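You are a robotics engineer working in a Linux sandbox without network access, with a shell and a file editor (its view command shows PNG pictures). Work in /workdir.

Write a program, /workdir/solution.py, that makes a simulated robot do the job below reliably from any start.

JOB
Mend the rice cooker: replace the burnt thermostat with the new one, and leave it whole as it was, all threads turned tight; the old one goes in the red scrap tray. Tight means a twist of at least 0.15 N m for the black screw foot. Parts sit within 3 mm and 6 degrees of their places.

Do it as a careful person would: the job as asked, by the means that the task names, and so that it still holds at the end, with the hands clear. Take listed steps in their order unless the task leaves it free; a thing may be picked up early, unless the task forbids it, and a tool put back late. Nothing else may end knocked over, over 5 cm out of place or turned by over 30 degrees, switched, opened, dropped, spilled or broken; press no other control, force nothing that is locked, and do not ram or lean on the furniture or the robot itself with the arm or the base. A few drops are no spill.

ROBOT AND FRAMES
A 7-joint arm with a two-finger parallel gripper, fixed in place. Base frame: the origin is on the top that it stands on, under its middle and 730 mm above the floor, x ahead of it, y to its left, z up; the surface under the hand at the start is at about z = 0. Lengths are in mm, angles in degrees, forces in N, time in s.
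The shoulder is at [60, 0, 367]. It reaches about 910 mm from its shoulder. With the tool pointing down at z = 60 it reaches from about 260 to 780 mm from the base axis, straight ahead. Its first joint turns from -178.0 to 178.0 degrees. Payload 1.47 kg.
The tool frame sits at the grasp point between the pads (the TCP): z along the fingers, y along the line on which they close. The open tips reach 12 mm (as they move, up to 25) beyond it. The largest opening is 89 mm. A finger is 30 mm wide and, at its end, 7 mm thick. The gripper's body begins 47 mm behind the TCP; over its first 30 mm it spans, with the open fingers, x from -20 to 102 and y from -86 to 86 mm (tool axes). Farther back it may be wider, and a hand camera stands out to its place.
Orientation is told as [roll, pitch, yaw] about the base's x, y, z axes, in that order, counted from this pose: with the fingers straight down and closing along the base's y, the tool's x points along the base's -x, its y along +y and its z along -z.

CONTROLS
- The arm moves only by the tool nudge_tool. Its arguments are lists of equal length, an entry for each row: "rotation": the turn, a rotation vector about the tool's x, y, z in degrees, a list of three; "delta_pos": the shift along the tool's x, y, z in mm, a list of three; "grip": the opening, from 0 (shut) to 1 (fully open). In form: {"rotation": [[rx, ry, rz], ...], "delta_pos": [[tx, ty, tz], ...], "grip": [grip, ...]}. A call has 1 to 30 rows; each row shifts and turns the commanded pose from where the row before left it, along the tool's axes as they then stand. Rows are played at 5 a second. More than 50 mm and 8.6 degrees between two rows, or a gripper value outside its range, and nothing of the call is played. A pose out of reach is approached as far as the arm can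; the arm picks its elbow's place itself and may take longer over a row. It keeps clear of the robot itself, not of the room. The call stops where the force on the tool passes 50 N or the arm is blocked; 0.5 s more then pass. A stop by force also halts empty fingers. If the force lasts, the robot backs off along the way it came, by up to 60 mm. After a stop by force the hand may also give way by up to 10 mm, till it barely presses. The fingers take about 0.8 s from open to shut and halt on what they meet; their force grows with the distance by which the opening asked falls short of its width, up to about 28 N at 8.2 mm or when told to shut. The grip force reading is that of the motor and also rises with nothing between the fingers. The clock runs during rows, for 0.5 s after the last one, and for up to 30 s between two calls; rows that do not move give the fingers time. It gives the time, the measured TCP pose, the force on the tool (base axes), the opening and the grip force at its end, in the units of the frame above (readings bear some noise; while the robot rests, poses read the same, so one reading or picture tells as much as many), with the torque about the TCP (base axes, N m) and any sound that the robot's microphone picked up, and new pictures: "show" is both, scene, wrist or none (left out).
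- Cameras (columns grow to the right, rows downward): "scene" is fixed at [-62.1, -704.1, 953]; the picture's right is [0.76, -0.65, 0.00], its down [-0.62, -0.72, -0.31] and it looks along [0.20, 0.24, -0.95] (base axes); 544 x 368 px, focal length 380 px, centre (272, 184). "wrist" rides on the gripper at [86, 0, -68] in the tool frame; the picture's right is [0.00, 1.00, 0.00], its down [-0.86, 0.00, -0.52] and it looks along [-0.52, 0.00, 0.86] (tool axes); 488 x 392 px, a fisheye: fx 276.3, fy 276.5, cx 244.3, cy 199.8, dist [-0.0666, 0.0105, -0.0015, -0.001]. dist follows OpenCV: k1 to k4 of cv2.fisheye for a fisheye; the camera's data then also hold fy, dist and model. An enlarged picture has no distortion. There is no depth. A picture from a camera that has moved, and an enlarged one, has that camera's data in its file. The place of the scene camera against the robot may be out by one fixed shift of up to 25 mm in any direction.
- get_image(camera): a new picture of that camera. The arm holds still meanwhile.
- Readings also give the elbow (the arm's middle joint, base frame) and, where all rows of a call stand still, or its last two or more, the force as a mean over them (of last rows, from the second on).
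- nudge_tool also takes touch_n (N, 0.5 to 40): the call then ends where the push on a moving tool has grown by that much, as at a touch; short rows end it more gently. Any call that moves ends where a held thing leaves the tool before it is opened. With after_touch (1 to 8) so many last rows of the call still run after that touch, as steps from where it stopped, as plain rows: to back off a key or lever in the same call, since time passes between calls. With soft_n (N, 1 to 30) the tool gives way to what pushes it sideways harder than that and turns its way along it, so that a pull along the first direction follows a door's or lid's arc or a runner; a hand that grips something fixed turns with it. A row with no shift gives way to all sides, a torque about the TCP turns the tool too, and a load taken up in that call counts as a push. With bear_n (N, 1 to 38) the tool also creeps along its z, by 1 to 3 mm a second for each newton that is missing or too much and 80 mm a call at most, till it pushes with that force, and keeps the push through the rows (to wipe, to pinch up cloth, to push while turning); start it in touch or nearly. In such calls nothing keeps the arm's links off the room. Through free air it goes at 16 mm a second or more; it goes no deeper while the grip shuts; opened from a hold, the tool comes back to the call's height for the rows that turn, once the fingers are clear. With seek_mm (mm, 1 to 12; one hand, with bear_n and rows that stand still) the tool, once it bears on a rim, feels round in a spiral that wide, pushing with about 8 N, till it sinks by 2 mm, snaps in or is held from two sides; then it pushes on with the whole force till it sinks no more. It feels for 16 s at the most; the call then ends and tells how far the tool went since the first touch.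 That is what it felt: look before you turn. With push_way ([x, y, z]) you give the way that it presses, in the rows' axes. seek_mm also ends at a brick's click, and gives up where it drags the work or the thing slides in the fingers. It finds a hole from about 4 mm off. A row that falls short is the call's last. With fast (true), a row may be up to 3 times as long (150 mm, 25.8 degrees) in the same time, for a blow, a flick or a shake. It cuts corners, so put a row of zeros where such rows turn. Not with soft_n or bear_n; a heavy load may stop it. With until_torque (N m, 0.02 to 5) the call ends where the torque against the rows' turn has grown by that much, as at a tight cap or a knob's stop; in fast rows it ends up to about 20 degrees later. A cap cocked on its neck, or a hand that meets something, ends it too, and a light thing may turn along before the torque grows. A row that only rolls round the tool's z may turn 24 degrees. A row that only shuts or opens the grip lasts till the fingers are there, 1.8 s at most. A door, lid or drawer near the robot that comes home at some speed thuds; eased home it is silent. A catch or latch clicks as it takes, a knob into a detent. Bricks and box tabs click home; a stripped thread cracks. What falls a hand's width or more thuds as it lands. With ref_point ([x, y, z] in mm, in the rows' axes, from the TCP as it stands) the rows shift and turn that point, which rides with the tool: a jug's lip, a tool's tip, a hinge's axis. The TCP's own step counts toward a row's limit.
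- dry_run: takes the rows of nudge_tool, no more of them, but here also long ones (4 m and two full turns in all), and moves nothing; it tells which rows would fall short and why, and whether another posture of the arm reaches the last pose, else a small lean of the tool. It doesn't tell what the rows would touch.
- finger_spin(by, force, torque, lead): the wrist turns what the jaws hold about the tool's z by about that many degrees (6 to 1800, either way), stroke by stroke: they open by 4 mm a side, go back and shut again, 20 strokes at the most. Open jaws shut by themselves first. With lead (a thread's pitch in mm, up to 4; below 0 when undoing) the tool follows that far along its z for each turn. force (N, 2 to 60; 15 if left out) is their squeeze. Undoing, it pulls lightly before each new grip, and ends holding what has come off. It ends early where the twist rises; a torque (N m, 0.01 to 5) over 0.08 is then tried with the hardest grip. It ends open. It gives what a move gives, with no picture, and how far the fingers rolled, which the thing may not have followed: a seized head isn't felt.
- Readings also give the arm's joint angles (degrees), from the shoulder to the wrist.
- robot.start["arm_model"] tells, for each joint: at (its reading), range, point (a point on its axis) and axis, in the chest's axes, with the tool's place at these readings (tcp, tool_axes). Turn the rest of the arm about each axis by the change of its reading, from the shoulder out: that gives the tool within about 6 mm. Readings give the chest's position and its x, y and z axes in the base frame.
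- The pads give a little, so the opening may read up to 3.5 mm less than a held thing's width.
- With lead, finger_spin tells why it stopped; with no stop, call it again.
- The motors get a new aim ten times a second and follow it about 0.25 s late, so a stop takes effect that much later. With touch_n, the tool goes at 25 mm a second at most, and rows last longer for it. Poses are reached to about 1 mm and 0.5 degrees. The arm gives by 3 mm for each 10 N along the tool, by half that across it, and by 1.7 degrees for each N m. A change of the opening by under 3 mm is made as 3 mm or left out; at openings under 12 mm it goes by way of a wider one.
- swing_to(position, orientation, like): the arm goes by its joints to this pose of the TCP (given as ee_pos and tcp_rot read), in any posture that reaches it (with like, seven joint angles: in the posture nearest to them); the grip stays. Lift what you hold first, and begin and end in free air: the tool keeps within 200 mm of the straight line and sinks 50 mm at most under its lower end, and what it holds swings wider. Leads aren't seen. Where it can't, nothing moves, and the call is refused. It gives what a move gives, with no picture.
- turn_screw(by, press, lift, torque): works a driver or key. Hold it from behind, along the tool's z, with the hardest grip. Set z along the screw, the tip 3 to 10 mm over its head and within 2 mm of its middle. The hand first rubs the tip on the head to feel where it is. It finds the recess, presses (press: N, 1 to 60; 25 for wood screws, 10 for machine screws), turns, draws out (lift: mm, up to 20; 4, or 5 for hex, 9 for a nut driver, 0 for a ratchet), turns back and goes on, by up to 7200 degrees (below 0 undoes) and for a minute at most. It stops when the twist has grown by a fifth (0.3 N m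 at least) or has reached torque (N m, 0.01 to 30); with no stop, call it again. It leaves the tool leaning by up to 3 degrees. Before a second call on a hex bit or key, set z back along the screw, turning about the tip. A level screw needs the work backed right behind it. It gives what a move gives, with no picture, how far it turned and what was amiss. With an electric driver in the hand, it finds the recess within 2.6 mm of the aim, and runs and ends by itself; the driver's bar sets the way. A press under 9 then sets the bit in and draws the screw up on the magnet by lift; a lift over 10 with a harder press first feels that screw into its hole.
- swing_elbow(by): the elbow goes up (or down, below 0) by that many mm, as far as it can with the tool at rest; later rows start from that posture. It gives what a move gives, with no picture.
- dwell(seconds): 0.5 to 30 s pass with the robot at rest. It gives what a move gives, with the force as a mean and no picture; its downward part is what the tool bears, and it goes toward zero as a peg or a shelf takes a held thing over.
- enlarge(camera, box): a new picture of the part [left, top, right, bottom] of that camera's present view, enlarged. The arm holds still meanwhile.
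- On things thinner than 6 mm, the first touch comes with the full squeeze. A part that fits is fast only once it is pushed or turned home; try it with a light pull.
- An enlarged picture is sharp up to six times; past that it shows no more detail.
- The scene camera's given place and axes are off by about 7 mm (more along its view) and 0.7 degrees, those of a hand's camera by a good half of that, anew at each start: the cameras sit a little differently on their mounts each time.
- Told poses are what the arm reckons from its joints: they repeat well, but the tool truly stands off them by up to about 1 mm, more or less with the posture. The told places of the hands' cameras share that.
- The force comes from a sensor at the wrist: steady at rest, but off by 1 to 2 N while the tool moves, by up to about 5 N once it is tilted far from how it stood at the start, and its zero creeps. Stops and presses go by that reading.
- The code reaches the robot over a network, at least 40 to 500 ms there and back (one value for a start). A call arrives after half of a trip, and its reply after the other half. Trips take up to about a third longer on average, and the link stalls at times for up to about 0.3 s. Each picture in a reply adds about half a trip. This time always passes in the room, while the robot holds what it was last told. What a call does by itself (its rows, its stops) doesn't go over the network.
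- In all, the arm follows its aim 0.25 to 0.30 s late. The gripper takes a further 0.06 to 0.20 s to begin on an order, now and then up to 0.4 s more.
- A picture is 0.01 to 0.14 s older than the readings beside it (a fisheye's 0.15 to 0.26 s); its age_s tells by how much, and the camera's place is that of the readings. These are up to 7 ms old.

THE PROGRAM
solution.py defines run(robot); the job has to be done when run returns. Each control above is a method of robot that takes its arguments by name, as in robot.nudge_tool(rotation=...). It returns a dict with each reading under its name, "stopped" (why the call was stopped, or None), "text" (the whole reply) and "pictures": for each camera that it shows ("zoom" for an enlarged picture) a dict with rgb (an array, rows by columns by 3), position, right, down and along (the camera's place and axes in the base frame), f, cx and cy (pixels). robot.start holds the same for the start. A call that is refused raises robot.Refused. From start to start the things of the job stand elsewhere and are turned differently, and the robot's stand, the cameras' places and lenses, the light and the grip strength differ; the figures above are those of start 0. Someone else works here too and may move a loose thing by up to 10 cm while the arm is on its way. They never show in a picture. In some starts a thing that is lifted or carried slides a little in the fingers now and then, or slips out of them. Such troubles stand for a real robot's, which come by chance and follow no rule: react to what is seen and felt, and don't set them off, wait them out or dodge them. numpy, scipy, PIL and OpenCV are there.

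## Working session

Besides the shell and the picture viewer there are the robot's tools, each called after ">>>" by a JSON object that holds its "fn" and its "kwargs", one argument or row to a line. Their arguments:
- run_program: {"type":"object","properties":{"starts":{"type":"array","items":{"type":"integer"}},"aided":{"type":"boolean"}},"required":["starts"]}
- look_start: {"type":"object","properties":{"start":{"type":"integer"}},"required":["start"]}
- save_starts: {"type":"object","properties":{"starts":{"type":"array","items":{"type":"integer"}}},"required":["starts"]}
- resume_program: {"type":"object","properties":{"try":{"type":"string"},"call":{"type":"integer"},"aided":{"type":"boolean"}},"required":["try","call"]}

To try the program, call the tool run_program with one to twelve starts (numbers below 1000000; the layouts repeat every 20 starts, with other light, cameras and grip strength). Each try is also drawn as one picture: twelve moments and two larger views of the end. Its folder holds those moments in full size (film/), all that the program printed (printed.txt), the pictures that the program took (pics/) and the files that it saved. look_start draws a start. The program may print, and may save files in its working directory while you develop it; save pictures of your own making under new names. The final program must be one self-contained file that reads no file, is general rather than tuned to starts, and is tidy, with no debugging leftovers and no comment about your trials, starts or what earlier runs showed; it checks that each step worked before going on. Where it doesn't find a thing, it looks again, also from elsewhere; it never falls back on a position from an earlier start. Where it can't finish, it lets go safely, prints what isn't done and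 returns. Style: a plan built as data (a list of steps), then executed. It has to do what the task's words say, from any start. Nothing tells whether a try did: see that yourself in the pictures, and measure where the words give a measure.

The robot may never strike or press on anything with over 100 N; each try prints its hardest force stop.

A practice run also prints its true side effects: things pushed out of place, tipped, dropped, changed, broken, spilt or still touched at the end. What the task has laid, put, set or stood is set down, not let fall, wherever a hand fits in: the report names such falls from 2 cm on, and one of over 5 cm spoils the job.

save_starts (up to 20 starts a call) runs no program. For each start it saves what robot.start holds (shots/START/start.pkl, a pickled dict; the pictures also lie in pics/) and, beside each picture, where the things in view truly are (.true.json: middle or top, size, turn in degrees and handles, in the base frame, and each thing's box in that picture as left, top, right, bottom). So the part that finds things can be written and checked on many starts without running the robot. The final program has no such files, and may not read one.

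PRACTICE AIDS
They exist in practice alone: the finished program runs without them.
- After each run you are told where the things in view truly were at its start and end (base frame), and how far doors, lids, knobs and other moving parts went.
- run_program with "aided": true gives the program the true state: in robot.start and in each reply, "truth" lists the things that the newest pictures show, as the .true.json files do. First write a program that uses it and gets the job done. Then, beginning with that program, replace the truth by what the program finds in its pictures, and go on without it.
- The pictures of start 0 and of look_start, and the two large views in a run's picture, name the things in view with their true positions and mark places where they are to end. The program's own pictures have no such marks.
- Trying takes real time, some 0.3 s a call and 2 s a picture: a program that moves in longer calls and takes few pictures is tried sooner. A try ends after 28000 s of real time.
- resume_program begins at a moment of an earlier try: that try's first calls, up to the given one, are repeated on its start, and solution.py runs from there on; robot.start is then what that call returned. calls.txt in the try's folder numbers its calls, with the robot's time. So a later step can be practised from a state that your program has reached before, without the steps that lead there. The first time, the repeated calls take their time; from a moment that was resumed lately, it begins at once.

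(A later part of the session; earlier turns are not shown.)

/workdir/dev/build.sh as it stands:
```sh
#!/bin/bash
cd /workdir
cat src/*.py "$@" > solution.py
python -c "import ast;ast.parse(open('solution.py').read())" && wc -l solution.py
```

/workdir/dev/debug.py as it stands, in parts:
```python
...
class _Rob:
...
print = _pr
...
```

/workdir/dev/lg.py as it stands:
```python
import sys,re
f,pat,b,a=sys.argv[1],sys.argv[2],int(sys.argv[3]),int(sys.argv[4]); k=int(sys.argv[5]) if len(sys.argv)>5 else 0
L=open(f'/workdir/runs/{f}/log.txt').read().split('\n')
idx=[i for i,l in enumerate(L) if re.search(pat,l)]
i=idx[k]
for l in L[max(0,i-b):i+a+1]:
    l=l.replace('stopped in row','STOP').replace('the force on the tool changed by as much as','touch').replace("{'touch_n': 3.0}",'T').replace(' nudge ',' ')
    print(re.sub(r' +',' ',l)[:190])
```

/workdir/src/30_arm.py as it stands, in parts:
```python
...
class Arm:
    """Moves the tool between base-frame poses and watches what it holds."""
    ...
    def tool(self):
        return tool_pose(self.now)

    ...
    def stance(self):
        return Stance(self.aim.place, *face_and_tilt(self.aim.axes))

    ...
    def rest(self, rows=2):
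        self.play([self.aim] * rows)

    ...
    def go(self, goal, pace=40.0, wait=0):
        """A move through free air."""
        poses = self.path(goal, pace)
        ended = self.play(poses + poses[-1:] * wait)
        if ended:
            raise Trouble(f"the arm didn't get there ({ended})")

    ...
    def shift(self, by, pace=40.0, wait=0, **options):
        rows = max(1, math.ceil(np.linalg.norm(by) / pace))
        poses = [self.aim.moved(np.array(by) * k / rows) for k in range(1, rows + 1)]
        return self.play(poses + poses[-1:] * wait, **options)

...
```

```bash
cd /workdir; for s in 0 2 11 15; do echo == $s; grep -E "HOLD" runs/012_start$s/log.txt | sed -E 's/world.*//' | cut -c1-120; done
```

```text
== 0
  HOLD foot #100 share 0.83 hold [-0.18 -0.21 28.64] change [0.32 -0.21 0.97] rot [0.1 0.2 -0.0] 
  HOLD foot #190 share 0.85 hold [-0.07 0.10 27.77] change [0.22 0.10 0.43] rot [0.1 0.6 0.0] 
  HOLD foot #284 share 0.72 hold [0.25 -0.10 28.37] change [0.47 -0.10 1.69] rot [-0.0 -0.2 0.0] 
  HOLD shell #309 share 0.94 hold [0.49 0.07 49.05] change [-0.14 0.07 0.12] rot [0.1 -0.0 0.1] 
  HOLD shell #323 share 0.93 hold [0.16 0.20 49.08] change [-0.34 0.13 0.03] rot [-0.1 -0.0 0.0] 
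  HOLD bridge #373 share 0.73 hold [0.27 -0.25 25.79] change [0.32 -0.25 0.25] rot [-0.2 -1.3 -0.4] 
  HOLD spring #395 share 0.86 hold [-0.23 0.11 26.24] change [-0.17 0.11 -0.32] rot [-0.1 -0.1 -0.0] 
  HOLD burnt #414 share 0.73 hold [-0.16 -0.35 34.87] change [0.20 -0.35 0.63] rot [-0.2 0.5 0.1] 
  HOLD new #447 share 0.87 hold [-9.25 -0.46 33.61] change [0.07 -0.46 0.46] rot [-0.2 0.9 0.5] 
  HOLD new #496 share 0.91 hold [-0.10 0.06 35.04] change [0.01 0.06 0.44] rot [-0.1 0.3 -0.3] 
  HOLD new #509 share 0.88 hold [0.08 -0.02 34.87] change [0.18 -0.08 -0.18] rot [0.1 0.2 0.0] 
  HOLD new #540 share 0.76 hold [0.03 -0.32 34.29] change [0.05 -0.32 0.09] rot [-0.2 0.5 0.3] 
  HOLD new #553 share 0.73 hold [-0.01 -0.32 36.14] change [-0.04 -0.01 1.85] rot [-0.0 0.4 -0.7] 
  HOLD new #587 share 0.94 hold [-0.26 -0.11 34.97] change [0.15 -0.11 0.07] rot [-0.0 0.6 0.1] 
  HOLD new #601 share 0.92 hold [-0.09 -0.08 34.98] change [0.17 0.03 0.00] rot [0.1 0.5 0.1] 
  HOLD new #631 share 0.76 hold [0.27 0.34 34.73] change [0.24 0.34 0.53] rot [0.0 0.2 0.6] 
  HOLD new #646 share 0.73 hold [0.43 0.05 34.49] change [0.16 -0.29 -0.24] rot [-0.0 0.1 0.2] 
  HOLD new #677 share 0.75 hold [0.26 -0.31 34.26] change [0.09 -0.31 0.06] rot [0.0 0.7 -0.0] 
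  HOLD new #691 share 0.80 hold [0.39 -0.29 34.48] change [0.13 0.02 0.22] rot [0.0 0.3 -0.1] 
  HOLD new #725 share 0.91 hold [0.50 0.19 33.96] change [0.17 0.19 0.56] rot [-0.1 0.4 0.1] 
  HOLD new #741 share 0.34 hold [0.50 0.19 33.96] change [0.00 0.00 0.00] rot [0.0 0.0 0.0] 
== 2
  HOLD foot #89 share 0.88 hold [0.31 0.01 39.18] change [-0.00 0.01 11.39] rot [-0.0 0.5 0.0] 
  HOLD foot #186 share 0.88 hold [0.14 -0.07 27.96] change [0.18 -0.07 0.12] rot [-0.1 0.2 -0.0] 
  HOLD foot #277 share 0.84 hold [-0.12 -0.14 27.74] change [0.20 -0.14 0.76] rot [-0.2 0.4 0.0] 
  HOLD shell #300 share 0.98 hold [0.38 -0.03 49.30] change [-0.11 -0.03 0.14] rot [0.0 0.1 0.1] 
  HOLD bridge #325 share 0.77 hold [-0.09 0.18 27.11] change [0.36 0.18 0.77] rot [-0.2 -0.7 -0.1] 
  HOLD spring #350 share 0.86 hold [0.06 0.27 25.54] change [0.26 0.27 -0.69] rot [-0.2 -1.3 -0.0] 
  HOLD burnt #370 share 0.68 hold [-0.01 -0.41 34.08] change [0.28 -0.41 0.40] rot [-0.3 0.2 0.0] 
  HOLD new #397 share 0.87 hold [0.65 -0.33 33.39] change [0.13 -0.33 -0.31] rot [0.0 0.2 0.1] 
  HOLD spring #428 share 0.84 hold [0.31 -0.00 29.87] change [-0.19 -0.00 2.17] rot [0.3 0.5 -0.0] 
  HOLD bridge #458 share 0.73 hold [0.23 -0.02 27.52] change [0.21 -0.02 0.22] rot [-0.1 -0.7 0.4] 
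  HOLD shell #495 share 0.92 hold [0.03 -0.15 52.97] change [0.64 -0.15 3.77] rot [0.1 0.1 2.1] 
  HOLD shell #512 share 0.97 hold [0.13 -0.19 52.88] change [0.10 -0.04 -0.09] rot [0.1 0.1 0.0] 
  HOLD shell #554 share 0.95 hold [0.17 -0.32 48.34] change [0.05 -0.32 -0.16] rot [-0.1 0.0 0.0] 
  HOLD foot #582 share 0.85 hold [0.33 0.05 27.05] change [0.04 0.05 -0.45] rot [0.0 0.5 0.0] 
  HOLD foot #677 share 0.89 hold [0.05 -0.28 27.57] change [0.24 -0.28 -0.03] rot [-0.1 0.5 0.0] 
  HOLD foot #770 share 0.85 hold [0.12 -0.02 27.65] change [0.37 -0.02 0.15] rot [0.0 0.4 0.0] 
== 11
  HOLD foot #117 share 0.90 hold [1.04 0.16 28.72] change [0.31 0.16 0.23] rot [0.1 0.0 0.0] 
  HOLD foot #208 share 0.91 hold [0.56 0.31 27.32] change [0.28 0.31 -0.01] rot [0.2 0.4 0.0] 
  HOLD foot #309 share 0.91 hold [0.36 -0.21 28.89] change [0.37 -0.21 1.27] rot [-0.1 0.2 0.0] 
  HOLD shell #329 share 0.96 hold [-0.75 -0.05 49.59] change [0.07 -0.05 0.72] rot [-0.0 -0.0 0.0] 
  HOLD bridge #353 share 0.77 hold [0.19 0.11 26.17] change [0.17 0.11 0.23] rot [-0.2 -0.4 -0.1] 
  HOLD spring #373 share 0.90 hold [-0.39 0.26 26.52] change [-0.09 0.26 -0.83] rot [-0.0 -0.5 0.0] 
  HOLD burnt #393 share 0.76 hold [0.31 -0.16 34.46] change [0.24 -0.16 0.77] rot [0.1 0.1 -0.0] 
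  HOLD new #428 share 0.94 hold [0.19 -0.01 34.43] change [0.22 -0.01 -0.37] rot [0.2 0.1 -0.1] 
  HOLD spring #464 share 0.91 hold [-0.21 -0.10 29.33] change [-0.05 -0.10 2.33] rot [-0.3 1.4 -0.0] 
  HOLD bridge #493 share 0.75 hold [-0.07 0.23 26.86] change [-0.07 0.23 -0.74] rot [0.0 -0.4 -0.2] 
  HOLD shell #531 share 0.95 hold [0.24 -0.24 48.73] change [0.29 -0.24 -0.57] rot [0.0 0.2 -0.0] 
  HOLD shell #548 share 0.99 hold [0.15 -0.07 48.73] change [-0.09 0.17 0.00] rot [-0.0 -0.1 0.2] 
  HOLD shell #575 share 0.96 hold [-0.43 0.08 48.65] change [0.12 0.08 -0.55] rot [-0.0 0.0 -0.1] 
  HOLD foot #611 share 0.87 hold [0.23 -0.13 27.10] change [0.35 -0.13 -0.50] rot [0.0 0.3 -0.0] 
  HOLD foot #689 share 0.86 hold [0.13 0.00 27.25] change [0.16 0.00 -0.45] rot [0.0 0.2 0.0] 
  HOLD foot #764 share 0.83 hold [0.49 0.14 27.34] change [0.35 0.14 -0.36] rot [0.1 0.3 -0.0] 
== 15
  HOLD foot #112 share 0.85 hold [0.01 -0.37 29.62] change [0.26 -0.37 1.77] rot [-0.1 0.7 0.0] 
  HOLD foot #205 share 0.87 hold [-0.18 -0.15 27.69] change [0.12 -0.15 0.08] rot [-0.1 0.2 0.0] 
  HOLD foot #302 share 0.89 hold [0.41 -0.34 27.56] change [0.11 -0.34 -0.22] rot [0.0 0.2 -0.0] 
  HOLD shell #322 share 0.86 hold [0.29 -0.26 50.18] change [-0.15 -0.26 0.30] rot [-0.2 -0.0 -0.0] 
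  HOLD shell #336 share 0.90 hold [0.08 -0.03 49.78] change [-0.21 0.23 -0.40] rot [0.0 -0.0 -0.0] 
  HOLD bridge #371 share 0.75 hold [0.49 0.23 26.93] change [0.20 0.23 1.17] rot [0.0 -0.6 -0.7] 
  HOLD spring #394 share 0.83 hold [-0.05 -0.40 26.10] change [0.20 -0.40 -0.72] rot [-0.1 -0.6 -0.0] 
  HOLD burnt #417 share 0.64 hold [-0.46 0.13 33.80] change [0.20 0.13 0.04] rot [-0.1 0.5 -0.1] 
  HOLD new #447 share 0.87 hold [0.88 0.06 34.18] change [0.22 0.06 0.29] rot [0.1 0.0 -0.0] 
  HOLD new #460 share 0.87 hold [1.08 -0.17 33.51] change [0.20 -0.23 -0.67] rot [-0.1 0.8 -0.2] 
  HOLD new #489 share 0.82 hold [0.34 0.05 33.44] change [0.26 0.05 -0.16] rot [-0.1 0.3 -0.1] 
  HOLD spring #520 share 0.86 hold [0.15 0.02 27.73] change [0.14 0.02 -0.07] rot [0.0 -0.0 0.0] 
  HOLD bridge #547 share 0.73 hold [-0.44 0.09 27.72] change [-0.43 0.09 0.32] rot [0.0 -0.1 -0.3] 
  HOLD shell #585 share 0.82 hold [-0.20 0.22 48.88] change [-0.19 0.22 -0.02] rot [0.1 0.3 -0.1] 
  HOLD foot #611 share 0.76 hold [-0.04 -0.15 27.84] change [0.09 -0.15 -0.46] rot [-0.0 0.6 0.0] 
  HOLD foot #687 share 0.80 hold [-0.11 -0.11 27.90] change [0.08 -0.11 0.10] rot [-0.2 0.8 0.0] 
  HOLD foot #736 share 0.79 hold [0.04 -0.11 28.18] change [0.10 -0.11 0.17] rot [-0.2 0.7 0.0] 
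  HOLD foot #1264 share 0.40 hold [-0.33 -0.23 28.06] change [-0.24 -0.23 -0.04] rot [-0.0 0.7 0.0] 
```

```bash
cd /workdir; f() { python dev/lg.py "$@" | sed -E 's/r\[[^]]*\] //; s/ j3 -?[0-9]+ j7 -?[0-9]+//; s/ t[0-9]+ / /; s/: the force on the tool changed by as much a//' | cut -c1-170; }; f 012_start2 "> insert .*bridge" 0 30; f 012_start11 "> insert .*bridge" 0 22;  f 012_start15 "> insert .*bridge" 0 22; f 012_start2 "> pick .*bridge" 0 12
```

```text
 > insert ['bridge']
 #459 n2 p[266.9 -229.3 136.3] F[0.9 0.1 -0.5] Tz0.01 w18.1 g28.3 
 #460 n2 p[267.4 -231.0 137.4] F[0.8 0.0 -0.6] Tz0.0 w18.1 g28.1 
 #461 n2 p[266.4 -230.3 138.1] F[0.8 0.0 -0.6] Tz0.0 w18.1 g27.8 
 #462 n2 p[267.8 -229.7 137.0] F[0.6 0.1 -0.5] Tz0.0 w18.1 g27.7 
 #463 n2 p[266.5 -230.1 137.9] F[0.8 0.1 -0.6] Tz0.0 w18.1 g27.9 
 #464 n11 p[267.0 -230.6 127.1] F[0.7 0.0 0.3] Tz0.0 w18.1 g27.8 T STOP 9 
 #465 n3 p[267.2 -230.8 127.0] F[-0.1 0.6 3.0] Tz0.02 w18.1 g28.0 
 #466 n2 p[267.2 -230.9 126.9] F[0.1 1.2 6.2] Tz0.03 w18.1 g28.1 
 #467 n2 p[267.1 -231.0 126.8] F[-1.1 2.5 10.2] Tz0.06 w18.1 g28.0 
 #468 n2 p[267.2 -231.0 126.7] F[-2.2 3.8 14.1] Tz0.1 w18.1 g28.2 
 #469 n2 p[266.9 -230.6 125.8] F[-3.2 6.1 17.6] Tz0.04 w18.1 g27.6 heard: snap
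 > release []
 #470 n1 p[266.8 -230.6 125.8] F[3.0 -1.2 -1.3] Tz0.05 w18.1 g27.9 
 #471 n1 p[266.8 -230.5 125.7] F[1.1 -0.3 -0.3] Tz0.0 w31.8 g0.1 
 #472 n2 p[266.1 -230.3 190.2] F[0.8 0.0 -0.4] Tz0.0 w31.8 g0.1 
 #473 n3 p[266.3 -230.4 190.2] F[0.8 -0.1 -0.3] Tz0.0 w31.8 g0.1 
 #474 enlarge [104, 52, 393, 341]
 COOKER [266.96 -230.32 89.00] yaw -0.7 lean 0.0 shares [0.09, 0.9]
 #475 enlarge [151, 98, 347, 294]
 SEE in_cooker bridge #475 share 0.85 red 0.63 ok [266.93 -230.20 98.46] yaw 89.1 lean 0.2 TRUE [267.0, -230.0, 103.0] z0 99.0 yaw -90.0 tilt 0
 SEATED True [0.12 0.03 -0.54] yaw -0.2 lean 0.2
 > put_in ['shell']
 #476 n3 p[266.3 -230.4 190.3] F[0.8 -0.1 -0.3] Tz0.0 w31.8 g0.1 
 #477 enlarge [104, 52, 393, 341]
 COOKER [267.05 -230.23 89.00] yaw -0.7 lean 0.0 shares [0.1, 0.9]
 #478 enlarge [119, 70, 378, 329]
 SEE in_cooker shell #478 share 0.15 red 0.63 NO [266.59 -229.63 88.22] yaw -0.6 lean 1.5 TRUE [118.0, -430.0, 19.0] z0 0.0 yaw -129.0 tilt 0
 SEATED False [-146.94 -201.69 -89.00] yaw -39.1 lean 0.0
 #479 n1 p[266.3 -230.4 190.2] F[0.8 -0.1 -0.3] Tz0.0 w55.9 g0.0 
 #480 n7 p[116.7 -430.6 179.8] F[0.7 0.0 -0.4] Tz0.01 w55.9 g0.1 
 > insert ['bridge']
 #494 n2 p[591.8 214.3 136.3] F[0.2 0.2 0.5] Tz0.04 w18.0 g27.3 
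 #495 n11 p[592.2 214.6 128.9] F[0.8 0.8 0.5] Tz0.05 w18.0 g28.4 T STOP 7 
 #496 n3 p[592.1 214.6 129.2] F[2.2 2.0 -0.1] Tz0.05 w18.0 g27.7 
 #497 n5 p[592.3 214.5 127.2] F[0.8 0.7 1.5] Tz0.05 w18.0 g28.3 T STOP 3 
 #498 n3 p[592.2 214.5 127.2] F[1.8 1.7 2.0] Tz0.04 w18.0 g28.1 
 #499 n2 p[592.2 214.5 127.1] F[1.1 1.1 4.1] Tz0.05 w18.0 g27.7 
 #500 n2 p[592.3 214.4 127.1] F[0.3 0.6 5.8] Tz0.05 w18.0 g28.5 
 #501 n2 p[592.5 214.4 127.0] F[-0.5 0.2 7.9] Tz0.04 w18.0 g28.2 
 #502 n2 p[593.0 214.2 127.1] F[-0.9 -0.2 9.5] Tz0.04 w18.0 g28.0 
 #503 n2 p[593.1 214.5 127.0] F[-2.6 -0.7 11.8] Tz0.0 w18.0 g28.4 
 #504 n2 p[593.1 214.6 126.9] F[-2.9 -0.6 14.5] Tz0.0 w18.0 g27.4 
 #505 n2 p[592.3 214.8 126.0] F[-3.9 -1.3 15.7] Tz0.02 w18.0 g28.3 heard: snap
 > release []
 #506 n1 p[592.3 214.8 126.0] F[3.4 2.4 0.2] Tz0.03 w18.0 g27.7 
 #507 n1 p[591.9 214.0 126.1] F[1.1 0.8 0.7] Tz0.04 w32.1 g0.1 
 #508 n2 p[590.9 213.8 190.0] F[0.3 -0.6 0.6] Tz0.04 w32.1 g0.0 
 #509 n3 p[591.3 213.7 189.7] F[-0.1 -0.1 0.6] Tz0.04 w32.1 g0.0 
 #510 enlarge [102, 53, 383, 334]
 COOKER [591.93 214.16 89.00] yaw 75.2 lean 0.0 shares [0.12, 0.89]
 #511 enlarge [147, 98, 338, 288]
 SEE in_cooker bridge #511 share 0.83 red 0.70 ok [591.96 214.33 98.89] yaw 45.3 lean 0.3 TRUE [592.0, 214.0, 103.0] z0 99.0 yaw -135.0 tilt 0
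 SEATED True [0.14 0.10 -0.11] yaw 0.1 lean 0.3
 > insert ['bridge']
 #548 n2 p[430.2 267.7 136.6] F[0.8 0.3 -0.7] Tz0.01 w18.0 g27.8 
 #549 n2 p[431.7 267.6 137.5] F[0.6 0.3 -0.6] Tz0.01 w18.0 g28.0 
 #550 n2 p[430.7 267.0 138.4] F[1.4 0.6 -0.7] Tz0.02 w18.0 g28.1 
 #551 n2 p[430.8 268.3 136.8] F[0.8 0.2 -0.9] Tz0.02 w18.0 g27.8 
 #552 n2 p[431.5 267.7 137.9] F[0.7 0.1 -1.0] Tz0.01 w18.0 g27.3 
 #553 n11 p[431.5 267.4 127.4] F[0.8 0.2 0.2] Tz0.01 w18.0 g27.7 T STOP 9 
 #554 n3 p[431.5 267.5 127.3] F[0.3 -0.1 1.8] Tz0.01 w18.0 g27.9 
 #555 n2 p[431.5 267.5 127.2] F[-0.6 -0.6 4.5] Tz-0.01 w18.0 g28.2 
 #556 n2 p[431.6 267.5 127.2] F[-1.6 -1.2 6.9] Tz-0.02 w18.0 g27.9 
 #557 n2 p[431.6 267.5 127.1] F[-2.6 -1.8 9.1] Tz-0.04 w18.0 g28.1 
 #558 n2 p[431.6 267.5 127.1] F[-3.5 -2.6 11.4] Tz-0.05 w18.0 g28.0 
 #559 n2 p[431.6 267.5 127.1] F[-4.5 -3.2 13.6] Tz-0.06 w18.0 g27.9 
 #560 n2 p[431.6 267.5 127.0] F[-5.4 -3.9 16.0] Tz-0.04 w18.0 g27.9 
 #561 n2 p[431.7 267.5 126.9] F[-7.1 -5.4 20.4] Tz-0.07 w18.0 g27.9 
 #562 n2 p[431.1 267.2 126.0] F[-8.6 -6.2 21.6] Tz-0.04 w18.0 g28.2 heard: snap
 > release []
 #563 n1 p[431.0 267.2 126.1] F[0.6 0.2 0.4] Tz-0.05 w18.0 g27.8 
 #564 n1 p[431.0 267.1 126.0] F[0.7 0.2 -0.5] Tz0.01 w32.0 g0.0 
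 #565 n2 p[431.0 267.7 189.9] F[1.0 0.1 -0.6] Tz0.01 w32.0 g0.1 
 #566 n3 p[430.6 267.3 189.7] F[0.9 0.3 -0.6] Tz0.0 w32.0 g0.0 
 #567 enlarge [102, 63, 378, 339]
 COOKER [430.50 267.31 89.00] yaw 90.1 lean 0.0 shares [0.1, 0.69]
 > pick ['bridge']
 #316 n1 p[268.4 -231.2 190.1] F[0.6 -0.1 -0.2] Tz0.0 w32.6 g0.0 
 #317 n4 p[268.0 -230.4 134.7] F[0.7 -0.1 0.1] Tz0.01 w32.6 g0.0 
 #318 n2 p[267.2 -230.2 135.6] F[0.7 0.0 0.0] Tz0.01 w32.6 g0.1 
 #319 n3 p[267.3 -231.1 125.3] F[0.9 -0.1 0.0] Tz0.01 w32.6 g0.0 T 
 #320 n1 p[267.0 -230.9 125.0] F[0.3 -0.1 0.0] Tz0.19 w18.5 g28.3 
 #321 n11 p[267.2 -230.9 141.1] F[0.7 0.0 -0.4] Tz0.01 w18.1 g27.9 heard: pop
 > park []
 SPOT bridge [37.0 -280.4]
 #322 n1 p[266.9 -230.5 180.8] F[0.8 0.2 -0.4] Tz0.0 w18.1 g27.7 
 #323 n7 p[37.4 -281.0 180.7] F[0.7 0.1 -0.5] Tz0.0 w18.1 g27.3 
 #324 n5 p[37.6 -279.9 61.5] F[0.7 -0.0 -0.6] Tz0.01 w18.1 g27.4 
 #325 enlarge [122, 131, 382, 392]
```

```bash
cd /workdir; python - <<'E'
import re,collections
d=collections.defaultdict(list)
for s in (0,2,11,15):
    for l in open(f'runs/012_start{s}/log.txt'):
        m=re.match(r'\s+SEE (\w+) (\w+) #\d+ share ([\d.]+) red (-?[\d.]+) (\w+) \[([-\d. ]+)\].*?(?:TRUE \[([-\d., ]+)\].*)?$',l)
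        if m:
            p=[float(x) for x in m[6].split()]; t=[float(x) for x in m[7].split(',')] if m[7] else [1e9,1e9]
            good=abs(p[0]-t[0])<3 and abs(p[1]-t[1])<3
            d[m[2],m[1],good].append((float(m[3]),float(m[4]),s))
for k in sorted(d):
    v=d[k]; print(k,len(v),'share',min(x[0] for x in v),max(x[0] for x in v),'red',{s:(min(x[1] for x in v if x[2]==s),max(x[1] for x in v if x[2]==s)) for s in sorted({x[2] for x in v})} if k[2] else '')
E
```

```text
('bridge', 'in_cooker', True) 7 share 0.78 0.85 red {0: (0.61, 0.61), 2: (0.63, 0.64), 11: (0.7, 0.71), 15: (0.6, 0.63)}
('bridge', 'sight', True) 3 share 0.78 0.82 red {2: (0.63, 0.63), 11: (0.72, 0.72), 15: (0.64, 0.64)}
('burnt', 'in_cooker', True) 4 share 0.79 0.87 red {0: (0.44, 0.44), 2: (0.43, 0.43), 11: (0.32, 0.32), 15: (0.42, 0.42)}
('burnt', 'sight', True) 6 share 0.61 0.86 red {0: (0.44, 0.44), 2: (0.45, 0.45), 11: (0.38, 0.41), 15: (0.48, 0.48)}
('foot', 'in_cooker', False) 21 share 0.15 0.34 red 
('foot', 'in_cooker', True) 31 share 0.72 0.94 red {0: (0.02, 0.15), 2: (0.02, 0.13), 11: (-0.01, 0.1), 15: (0.03, 0.09)}
('foot', 'sight', False) 422 share 0.14 0.55 red 
('foot', 'sight', True) 29 share 0.27 0.91 red {2: (0.07, 0.15), 11: (-0.01, 0.04), 15: (-0.02, 0.12)}
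('new', 'in_cooker', False) 11 share 0.25 0.29 red 
('new', 'in_cooker', True) 3 share 0.93 0.96 red {2: (-0.01, -0.01), 11: (0.06, 0.06), 15: (0.02, 0.02)}
('new', 'sight', False) 2 share 0.21 0.65 red 
('new', 'sight', True) 16 share 0.63 0.92 red {0: (-0.03, 0.06), 2: (-0.0, 0.09), 11: (0.03, 0.08), 15: (0.01, 0.03)}
('shell', 'in_cooker', False) 6 share 0.11 0.19 red 
('shell', 'in_cooker', True) 7 share 0.92 0.96 red {0: (0.18, 0.18), 2: (0.23, 0.23), 11: (0.17, 0.22), 15: (0.26, 0.27)}
('shell', 'sight', False) 1 share 0.92 0.92 red 
('shell', 'sight', True) 7 share 0.78 0.92 red {0: (0.14, 0.14), 2: (0.18, 0.19), 11: (0.19, 0.2), 15: (0.13, 0.24)}
('spring', 'in_cooker', False) 3 share 0.25 0.36 red 
('spring', 'in_cooker', True) 7 share 0.83 0.93 red {0: (0.28, 0.28), 2: (0.27, 0.86), 11: (0.25, 0.94), 15: (0.28, 0.88)}
('spring', 'sight', True) 3 share 0.73 0.8 red {2: (0.01, 0.01), 11: (-0.05, -0.05), 15: (-0.02, -0.02)}
('tray', 'sight', False) 2 share 0.66 0.78 red 
('tray', 'sight', True) 12 share 0.6 0.99 red {0: (1.06, 1.52), 2: (0.88, 1.02), 11: (0.76, 1.23), 15: (0.69, 1.58)}
```

```bash
cd /workdir; cat > dev/x_seek.py <<'E'

def run(robot):
    r = _Rob(robot)
    arm = Arm(r); arm.opening = 15.5
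    print(arm.tool.place)
    def seek(mm, n=6):
        o = r.nudge_tool(rotation=[[0,0,0]]*2, delta_pos=[[0,0,0]]*2, grip=[15.5/88.7]*2, bear_n=n, seek_mm=mm)
        arm.now = o; arm.aim = arm.tool
        print([l for l in o["text"].splitlines() if not l.startswith(("joint","elbow","chest","truth"))][:14], [k for k in o if k not in robot.start])
        arm.rest(3); print("rest", arm.tool.place, arm.now["ft_force"])
    seek(3)
    for dx, dy in ((1.5,0),(0,-2),(-2,1.5),(0,0)):
        base = np.array([378.2+dx, 238.0+dy, 154])
        arm.shift([0,0,10]); arm.aim = arm.tool
        arm.go(arm.stance._replace(place=base), wait=1)
        print("touch", arm.shift([0,0,-12],1.5,touch_n=3.0), arm.tool.place)
        seek(3)
E
dev/build.sh dev/debug.py dev/x_seek.py
```

```text
1501 solution.py
```

>>> {"fn": "resume_program", "kwargs": {
  "try": "012_start15",
  "call": 690,
  "aided": true
}}

```text
start 15: the program ran to its end; ended at 1302 s after 22 calls; force stops 0; side effects: cooker foot is still touched; picture: runs/013_start15/film.png
truly, at the start (base frame, mm): new thermostat middle [631.0, 147.0, 14.0], turned 47.0 degrees; cream base shell middle [430.0, 267.0, 107.0], turned 0.0 degrees; black screw foot middle [430.0, 327.0, 121.0], turned 0.0 degrees; black screw foot middle [482.0, 237.0, 121.0], turned 0.0 degrees; black screw foot middle [378.0, 237.0, 121.0], turned 0.0 degrees; scrap tray top [686.0, 291.0, 4.0], turned 179.0 degrees
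truly, at the end (base frame, mm): cream base shell middle [430.0, 267.0, 107.0], turned 119.0 degrees; black screw foot middle [430.0, 327.0, 122.0], turned -122.0 degrees; black screw foot middle [620.0, 67.0, 10.0], turned 139.0 degrees; black screw foot middle [378.0, 237.0, 127.0], turned -119.0 degrees; burnt thermostat middle [687.0, 291.0, 18.0], turned -91.0 degrees; scrap tray top [686.0, 291.0, 4.0], turned 179.0 degrees; green round capacitor middle [152.0, 251.0, 25.0], turned 180.0 degrees; short white header middle [152.0, 197.0, 18.0], turned 0.0 degrees; rice cooker leaflet middle [489.0, 488.0, 133.0], turned -1.0 degrees; black round capacitor middle [152.0, 359.0, 22.0], turned 0.0 degrees; large yellow transformer middle [152.0, 413.0, 27.0], turned 180.0 degrees; red scrap tray middle [686.0, 291.0, 13.0], turned 179.0 degrees
d in row 2: it sank and bears again, or is held from two sides; the commanded pose is now the measured one'] ['the tool went since the first touch', 'stopped in row 2']
rest [378.3 237.3 146. ] [0.8, -0.1, -0.1]
touch stopped in row 4: the force on the tool changed by as much as was asked; the commanded pose now lies on the row's line, as far along as the tool got [380.3 238.1 150.5]
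['t: 1230.9', 'ee_pos: [377.5, 237.3, 146.9]', 'tcp_rot: [0.0, 0.2, -1.3]', 'ft_force: [1.4, 0.3, 0.3]', 'mean force: [0.16, 0.66, 5.34]', 'wrist_torque: [0.01, 0.09, 0.03]', 'grip_width: 26.8', 'gripper_force: 28.0', 'the tool went since the first touch: [-3.2, -1.0, -3.9]', 'stopped in row 2: it sank and bears again, or is held from two sides; the commanded pose is now the measured one'] ['the tool went since the first touch', 'stopped in row 2']
rest [377.5 237.3 146.9] [0.9, -0.1, 0.0]
touch stopped in row 1: the force on the tool changed by as much as was asked; the commanded pose now lies on the row's line, as far along as the tool got [375.8 237.3 152.4]
['t: 1253.5', 'ee_pos: [375.5, 237.7, 152.2]', 'tcp_rot: [-0.5, -0.1, -1.4]', 'ft_force: [-2.3, -9.3, 8.3]', 'mean force: [0.44, 0.61, 5.17]', 'wrist_torque: [0.11, 0.13, -0.01]', 'grip_width: 26.8', 'gripper_force: 27.4', 'the tool went since the first touch: [-0.3, 0.3, -0.2]'] ['the tool went since the first touch']
rest [375.7 237.8 151.9] [-2.0, -8.5, 8.0]
touch stopped in row 3: the force on the tool changed by as much as was asked; the commanded pose now lies on the row's line, as far along as the tool got [375.7 237.4 152.2]
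['t: 1277.0', 'ee_pos: [375.6, 237.6, 152.1]', 'tcp_rot: [-0.5, 0.2, -1.3]', 'ft_force: [-11.9, -3.3, 11.5]', 'mean force: [0.85, 0.49, 5.51]', 'wrist_torque: [0.2, 0.3, -0.03]', 'grip_width: 26.8', 'gripper_force: 28.3', 'the tool went since the first touch: [-0.1, 0.1, -0.1]'] ['the tool went since the first touch']
rest [375.7 237.6 152.1] [-11.6, -3.0, 10.9]
touch stopped in row 3: the force on the tool changed by as much as was asked; the commanded pose now lies on the row's line, as far along as the tool got [375.9 237.4 152.2]
['t: 1300.0', 'ee_pos: [376.0, 237.5, 152.1]', 'tcp_rot: [-0.3, 1.1, -4.0]', 'ft_force: [-1.6, -0.1, 12.1]', 'mean force: [0.24, 0.97, 5.07]', 'wrist_torque: [-0.12, 0.19, 0.02]', 'grip_width: 26.8', 'gripper_force: 28.0', 'the tool went since the first touch: [0.2, 0.1, -0.1]'] ['the tool went since the first touch']
rest [376.  237.5 152.1] [-2.1, -0.5, 13.0]
```

```bash
cd /workdir; python - <<'E'
import re
for s in (0,2,11,15):
    prev=None; tot=0; cur=None; out=[]
    for l in open(f'runs/012_start{s}/log.txt'):
        m=re.match(r" > (take_off|screw_on|put_in|scrap|clip_on) \['(.*)'\]",l)
        if m and (m[1],m[2])!=cur:
            if cur and 'foot' in cur[1]: out.append((cur[0][:4],round(tot/360,2)))
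            cur=(m[1],m[2]); tot=0
        m=re.match(r'\s+#(\d+) nudge n(\d+) t\d+ p\[(.*?)\] r\[(.*?)\].* w([\d.]+) g([\d.]+) j3 (-?\d+) j7 (-?\d+)',l)
        if m:
            p=[float(x) for x in m[3].split()]; yaw=float(m[4].split()[2]); j7=float(m[8])
            if prev and float(m[6])>15 and prev[2]>15 and 130<p[2]<162 and 130<prev[3]<162:
                d=-(yaw-prev[0]); dj=j7-prev[1]
                d=d+360*round((dj-d)/360); tot+=d
            prev=(yaw,j7,float(m[6]),p[2])
    print(s,out)
E
```

```text
0 [('take', -6.13), ('take', -6.35), ('take', -6.62)]
2 [('take', -6.35), ('take', -6.58), ('take', -6.34), ('scre', 6.26), ('scre', 6.24), ('scre', 6.04)]
11 [('take', -6.57), ('take', -5.94), ('take', -6.6), ('scre', 6.03), ('scre', 6.1), ('scre', 6.1)]
15 [('take', -6.7), ('take', -6.62), ('take', -6.43), ('scre', 6.02), ('scre', 6.89)]
```

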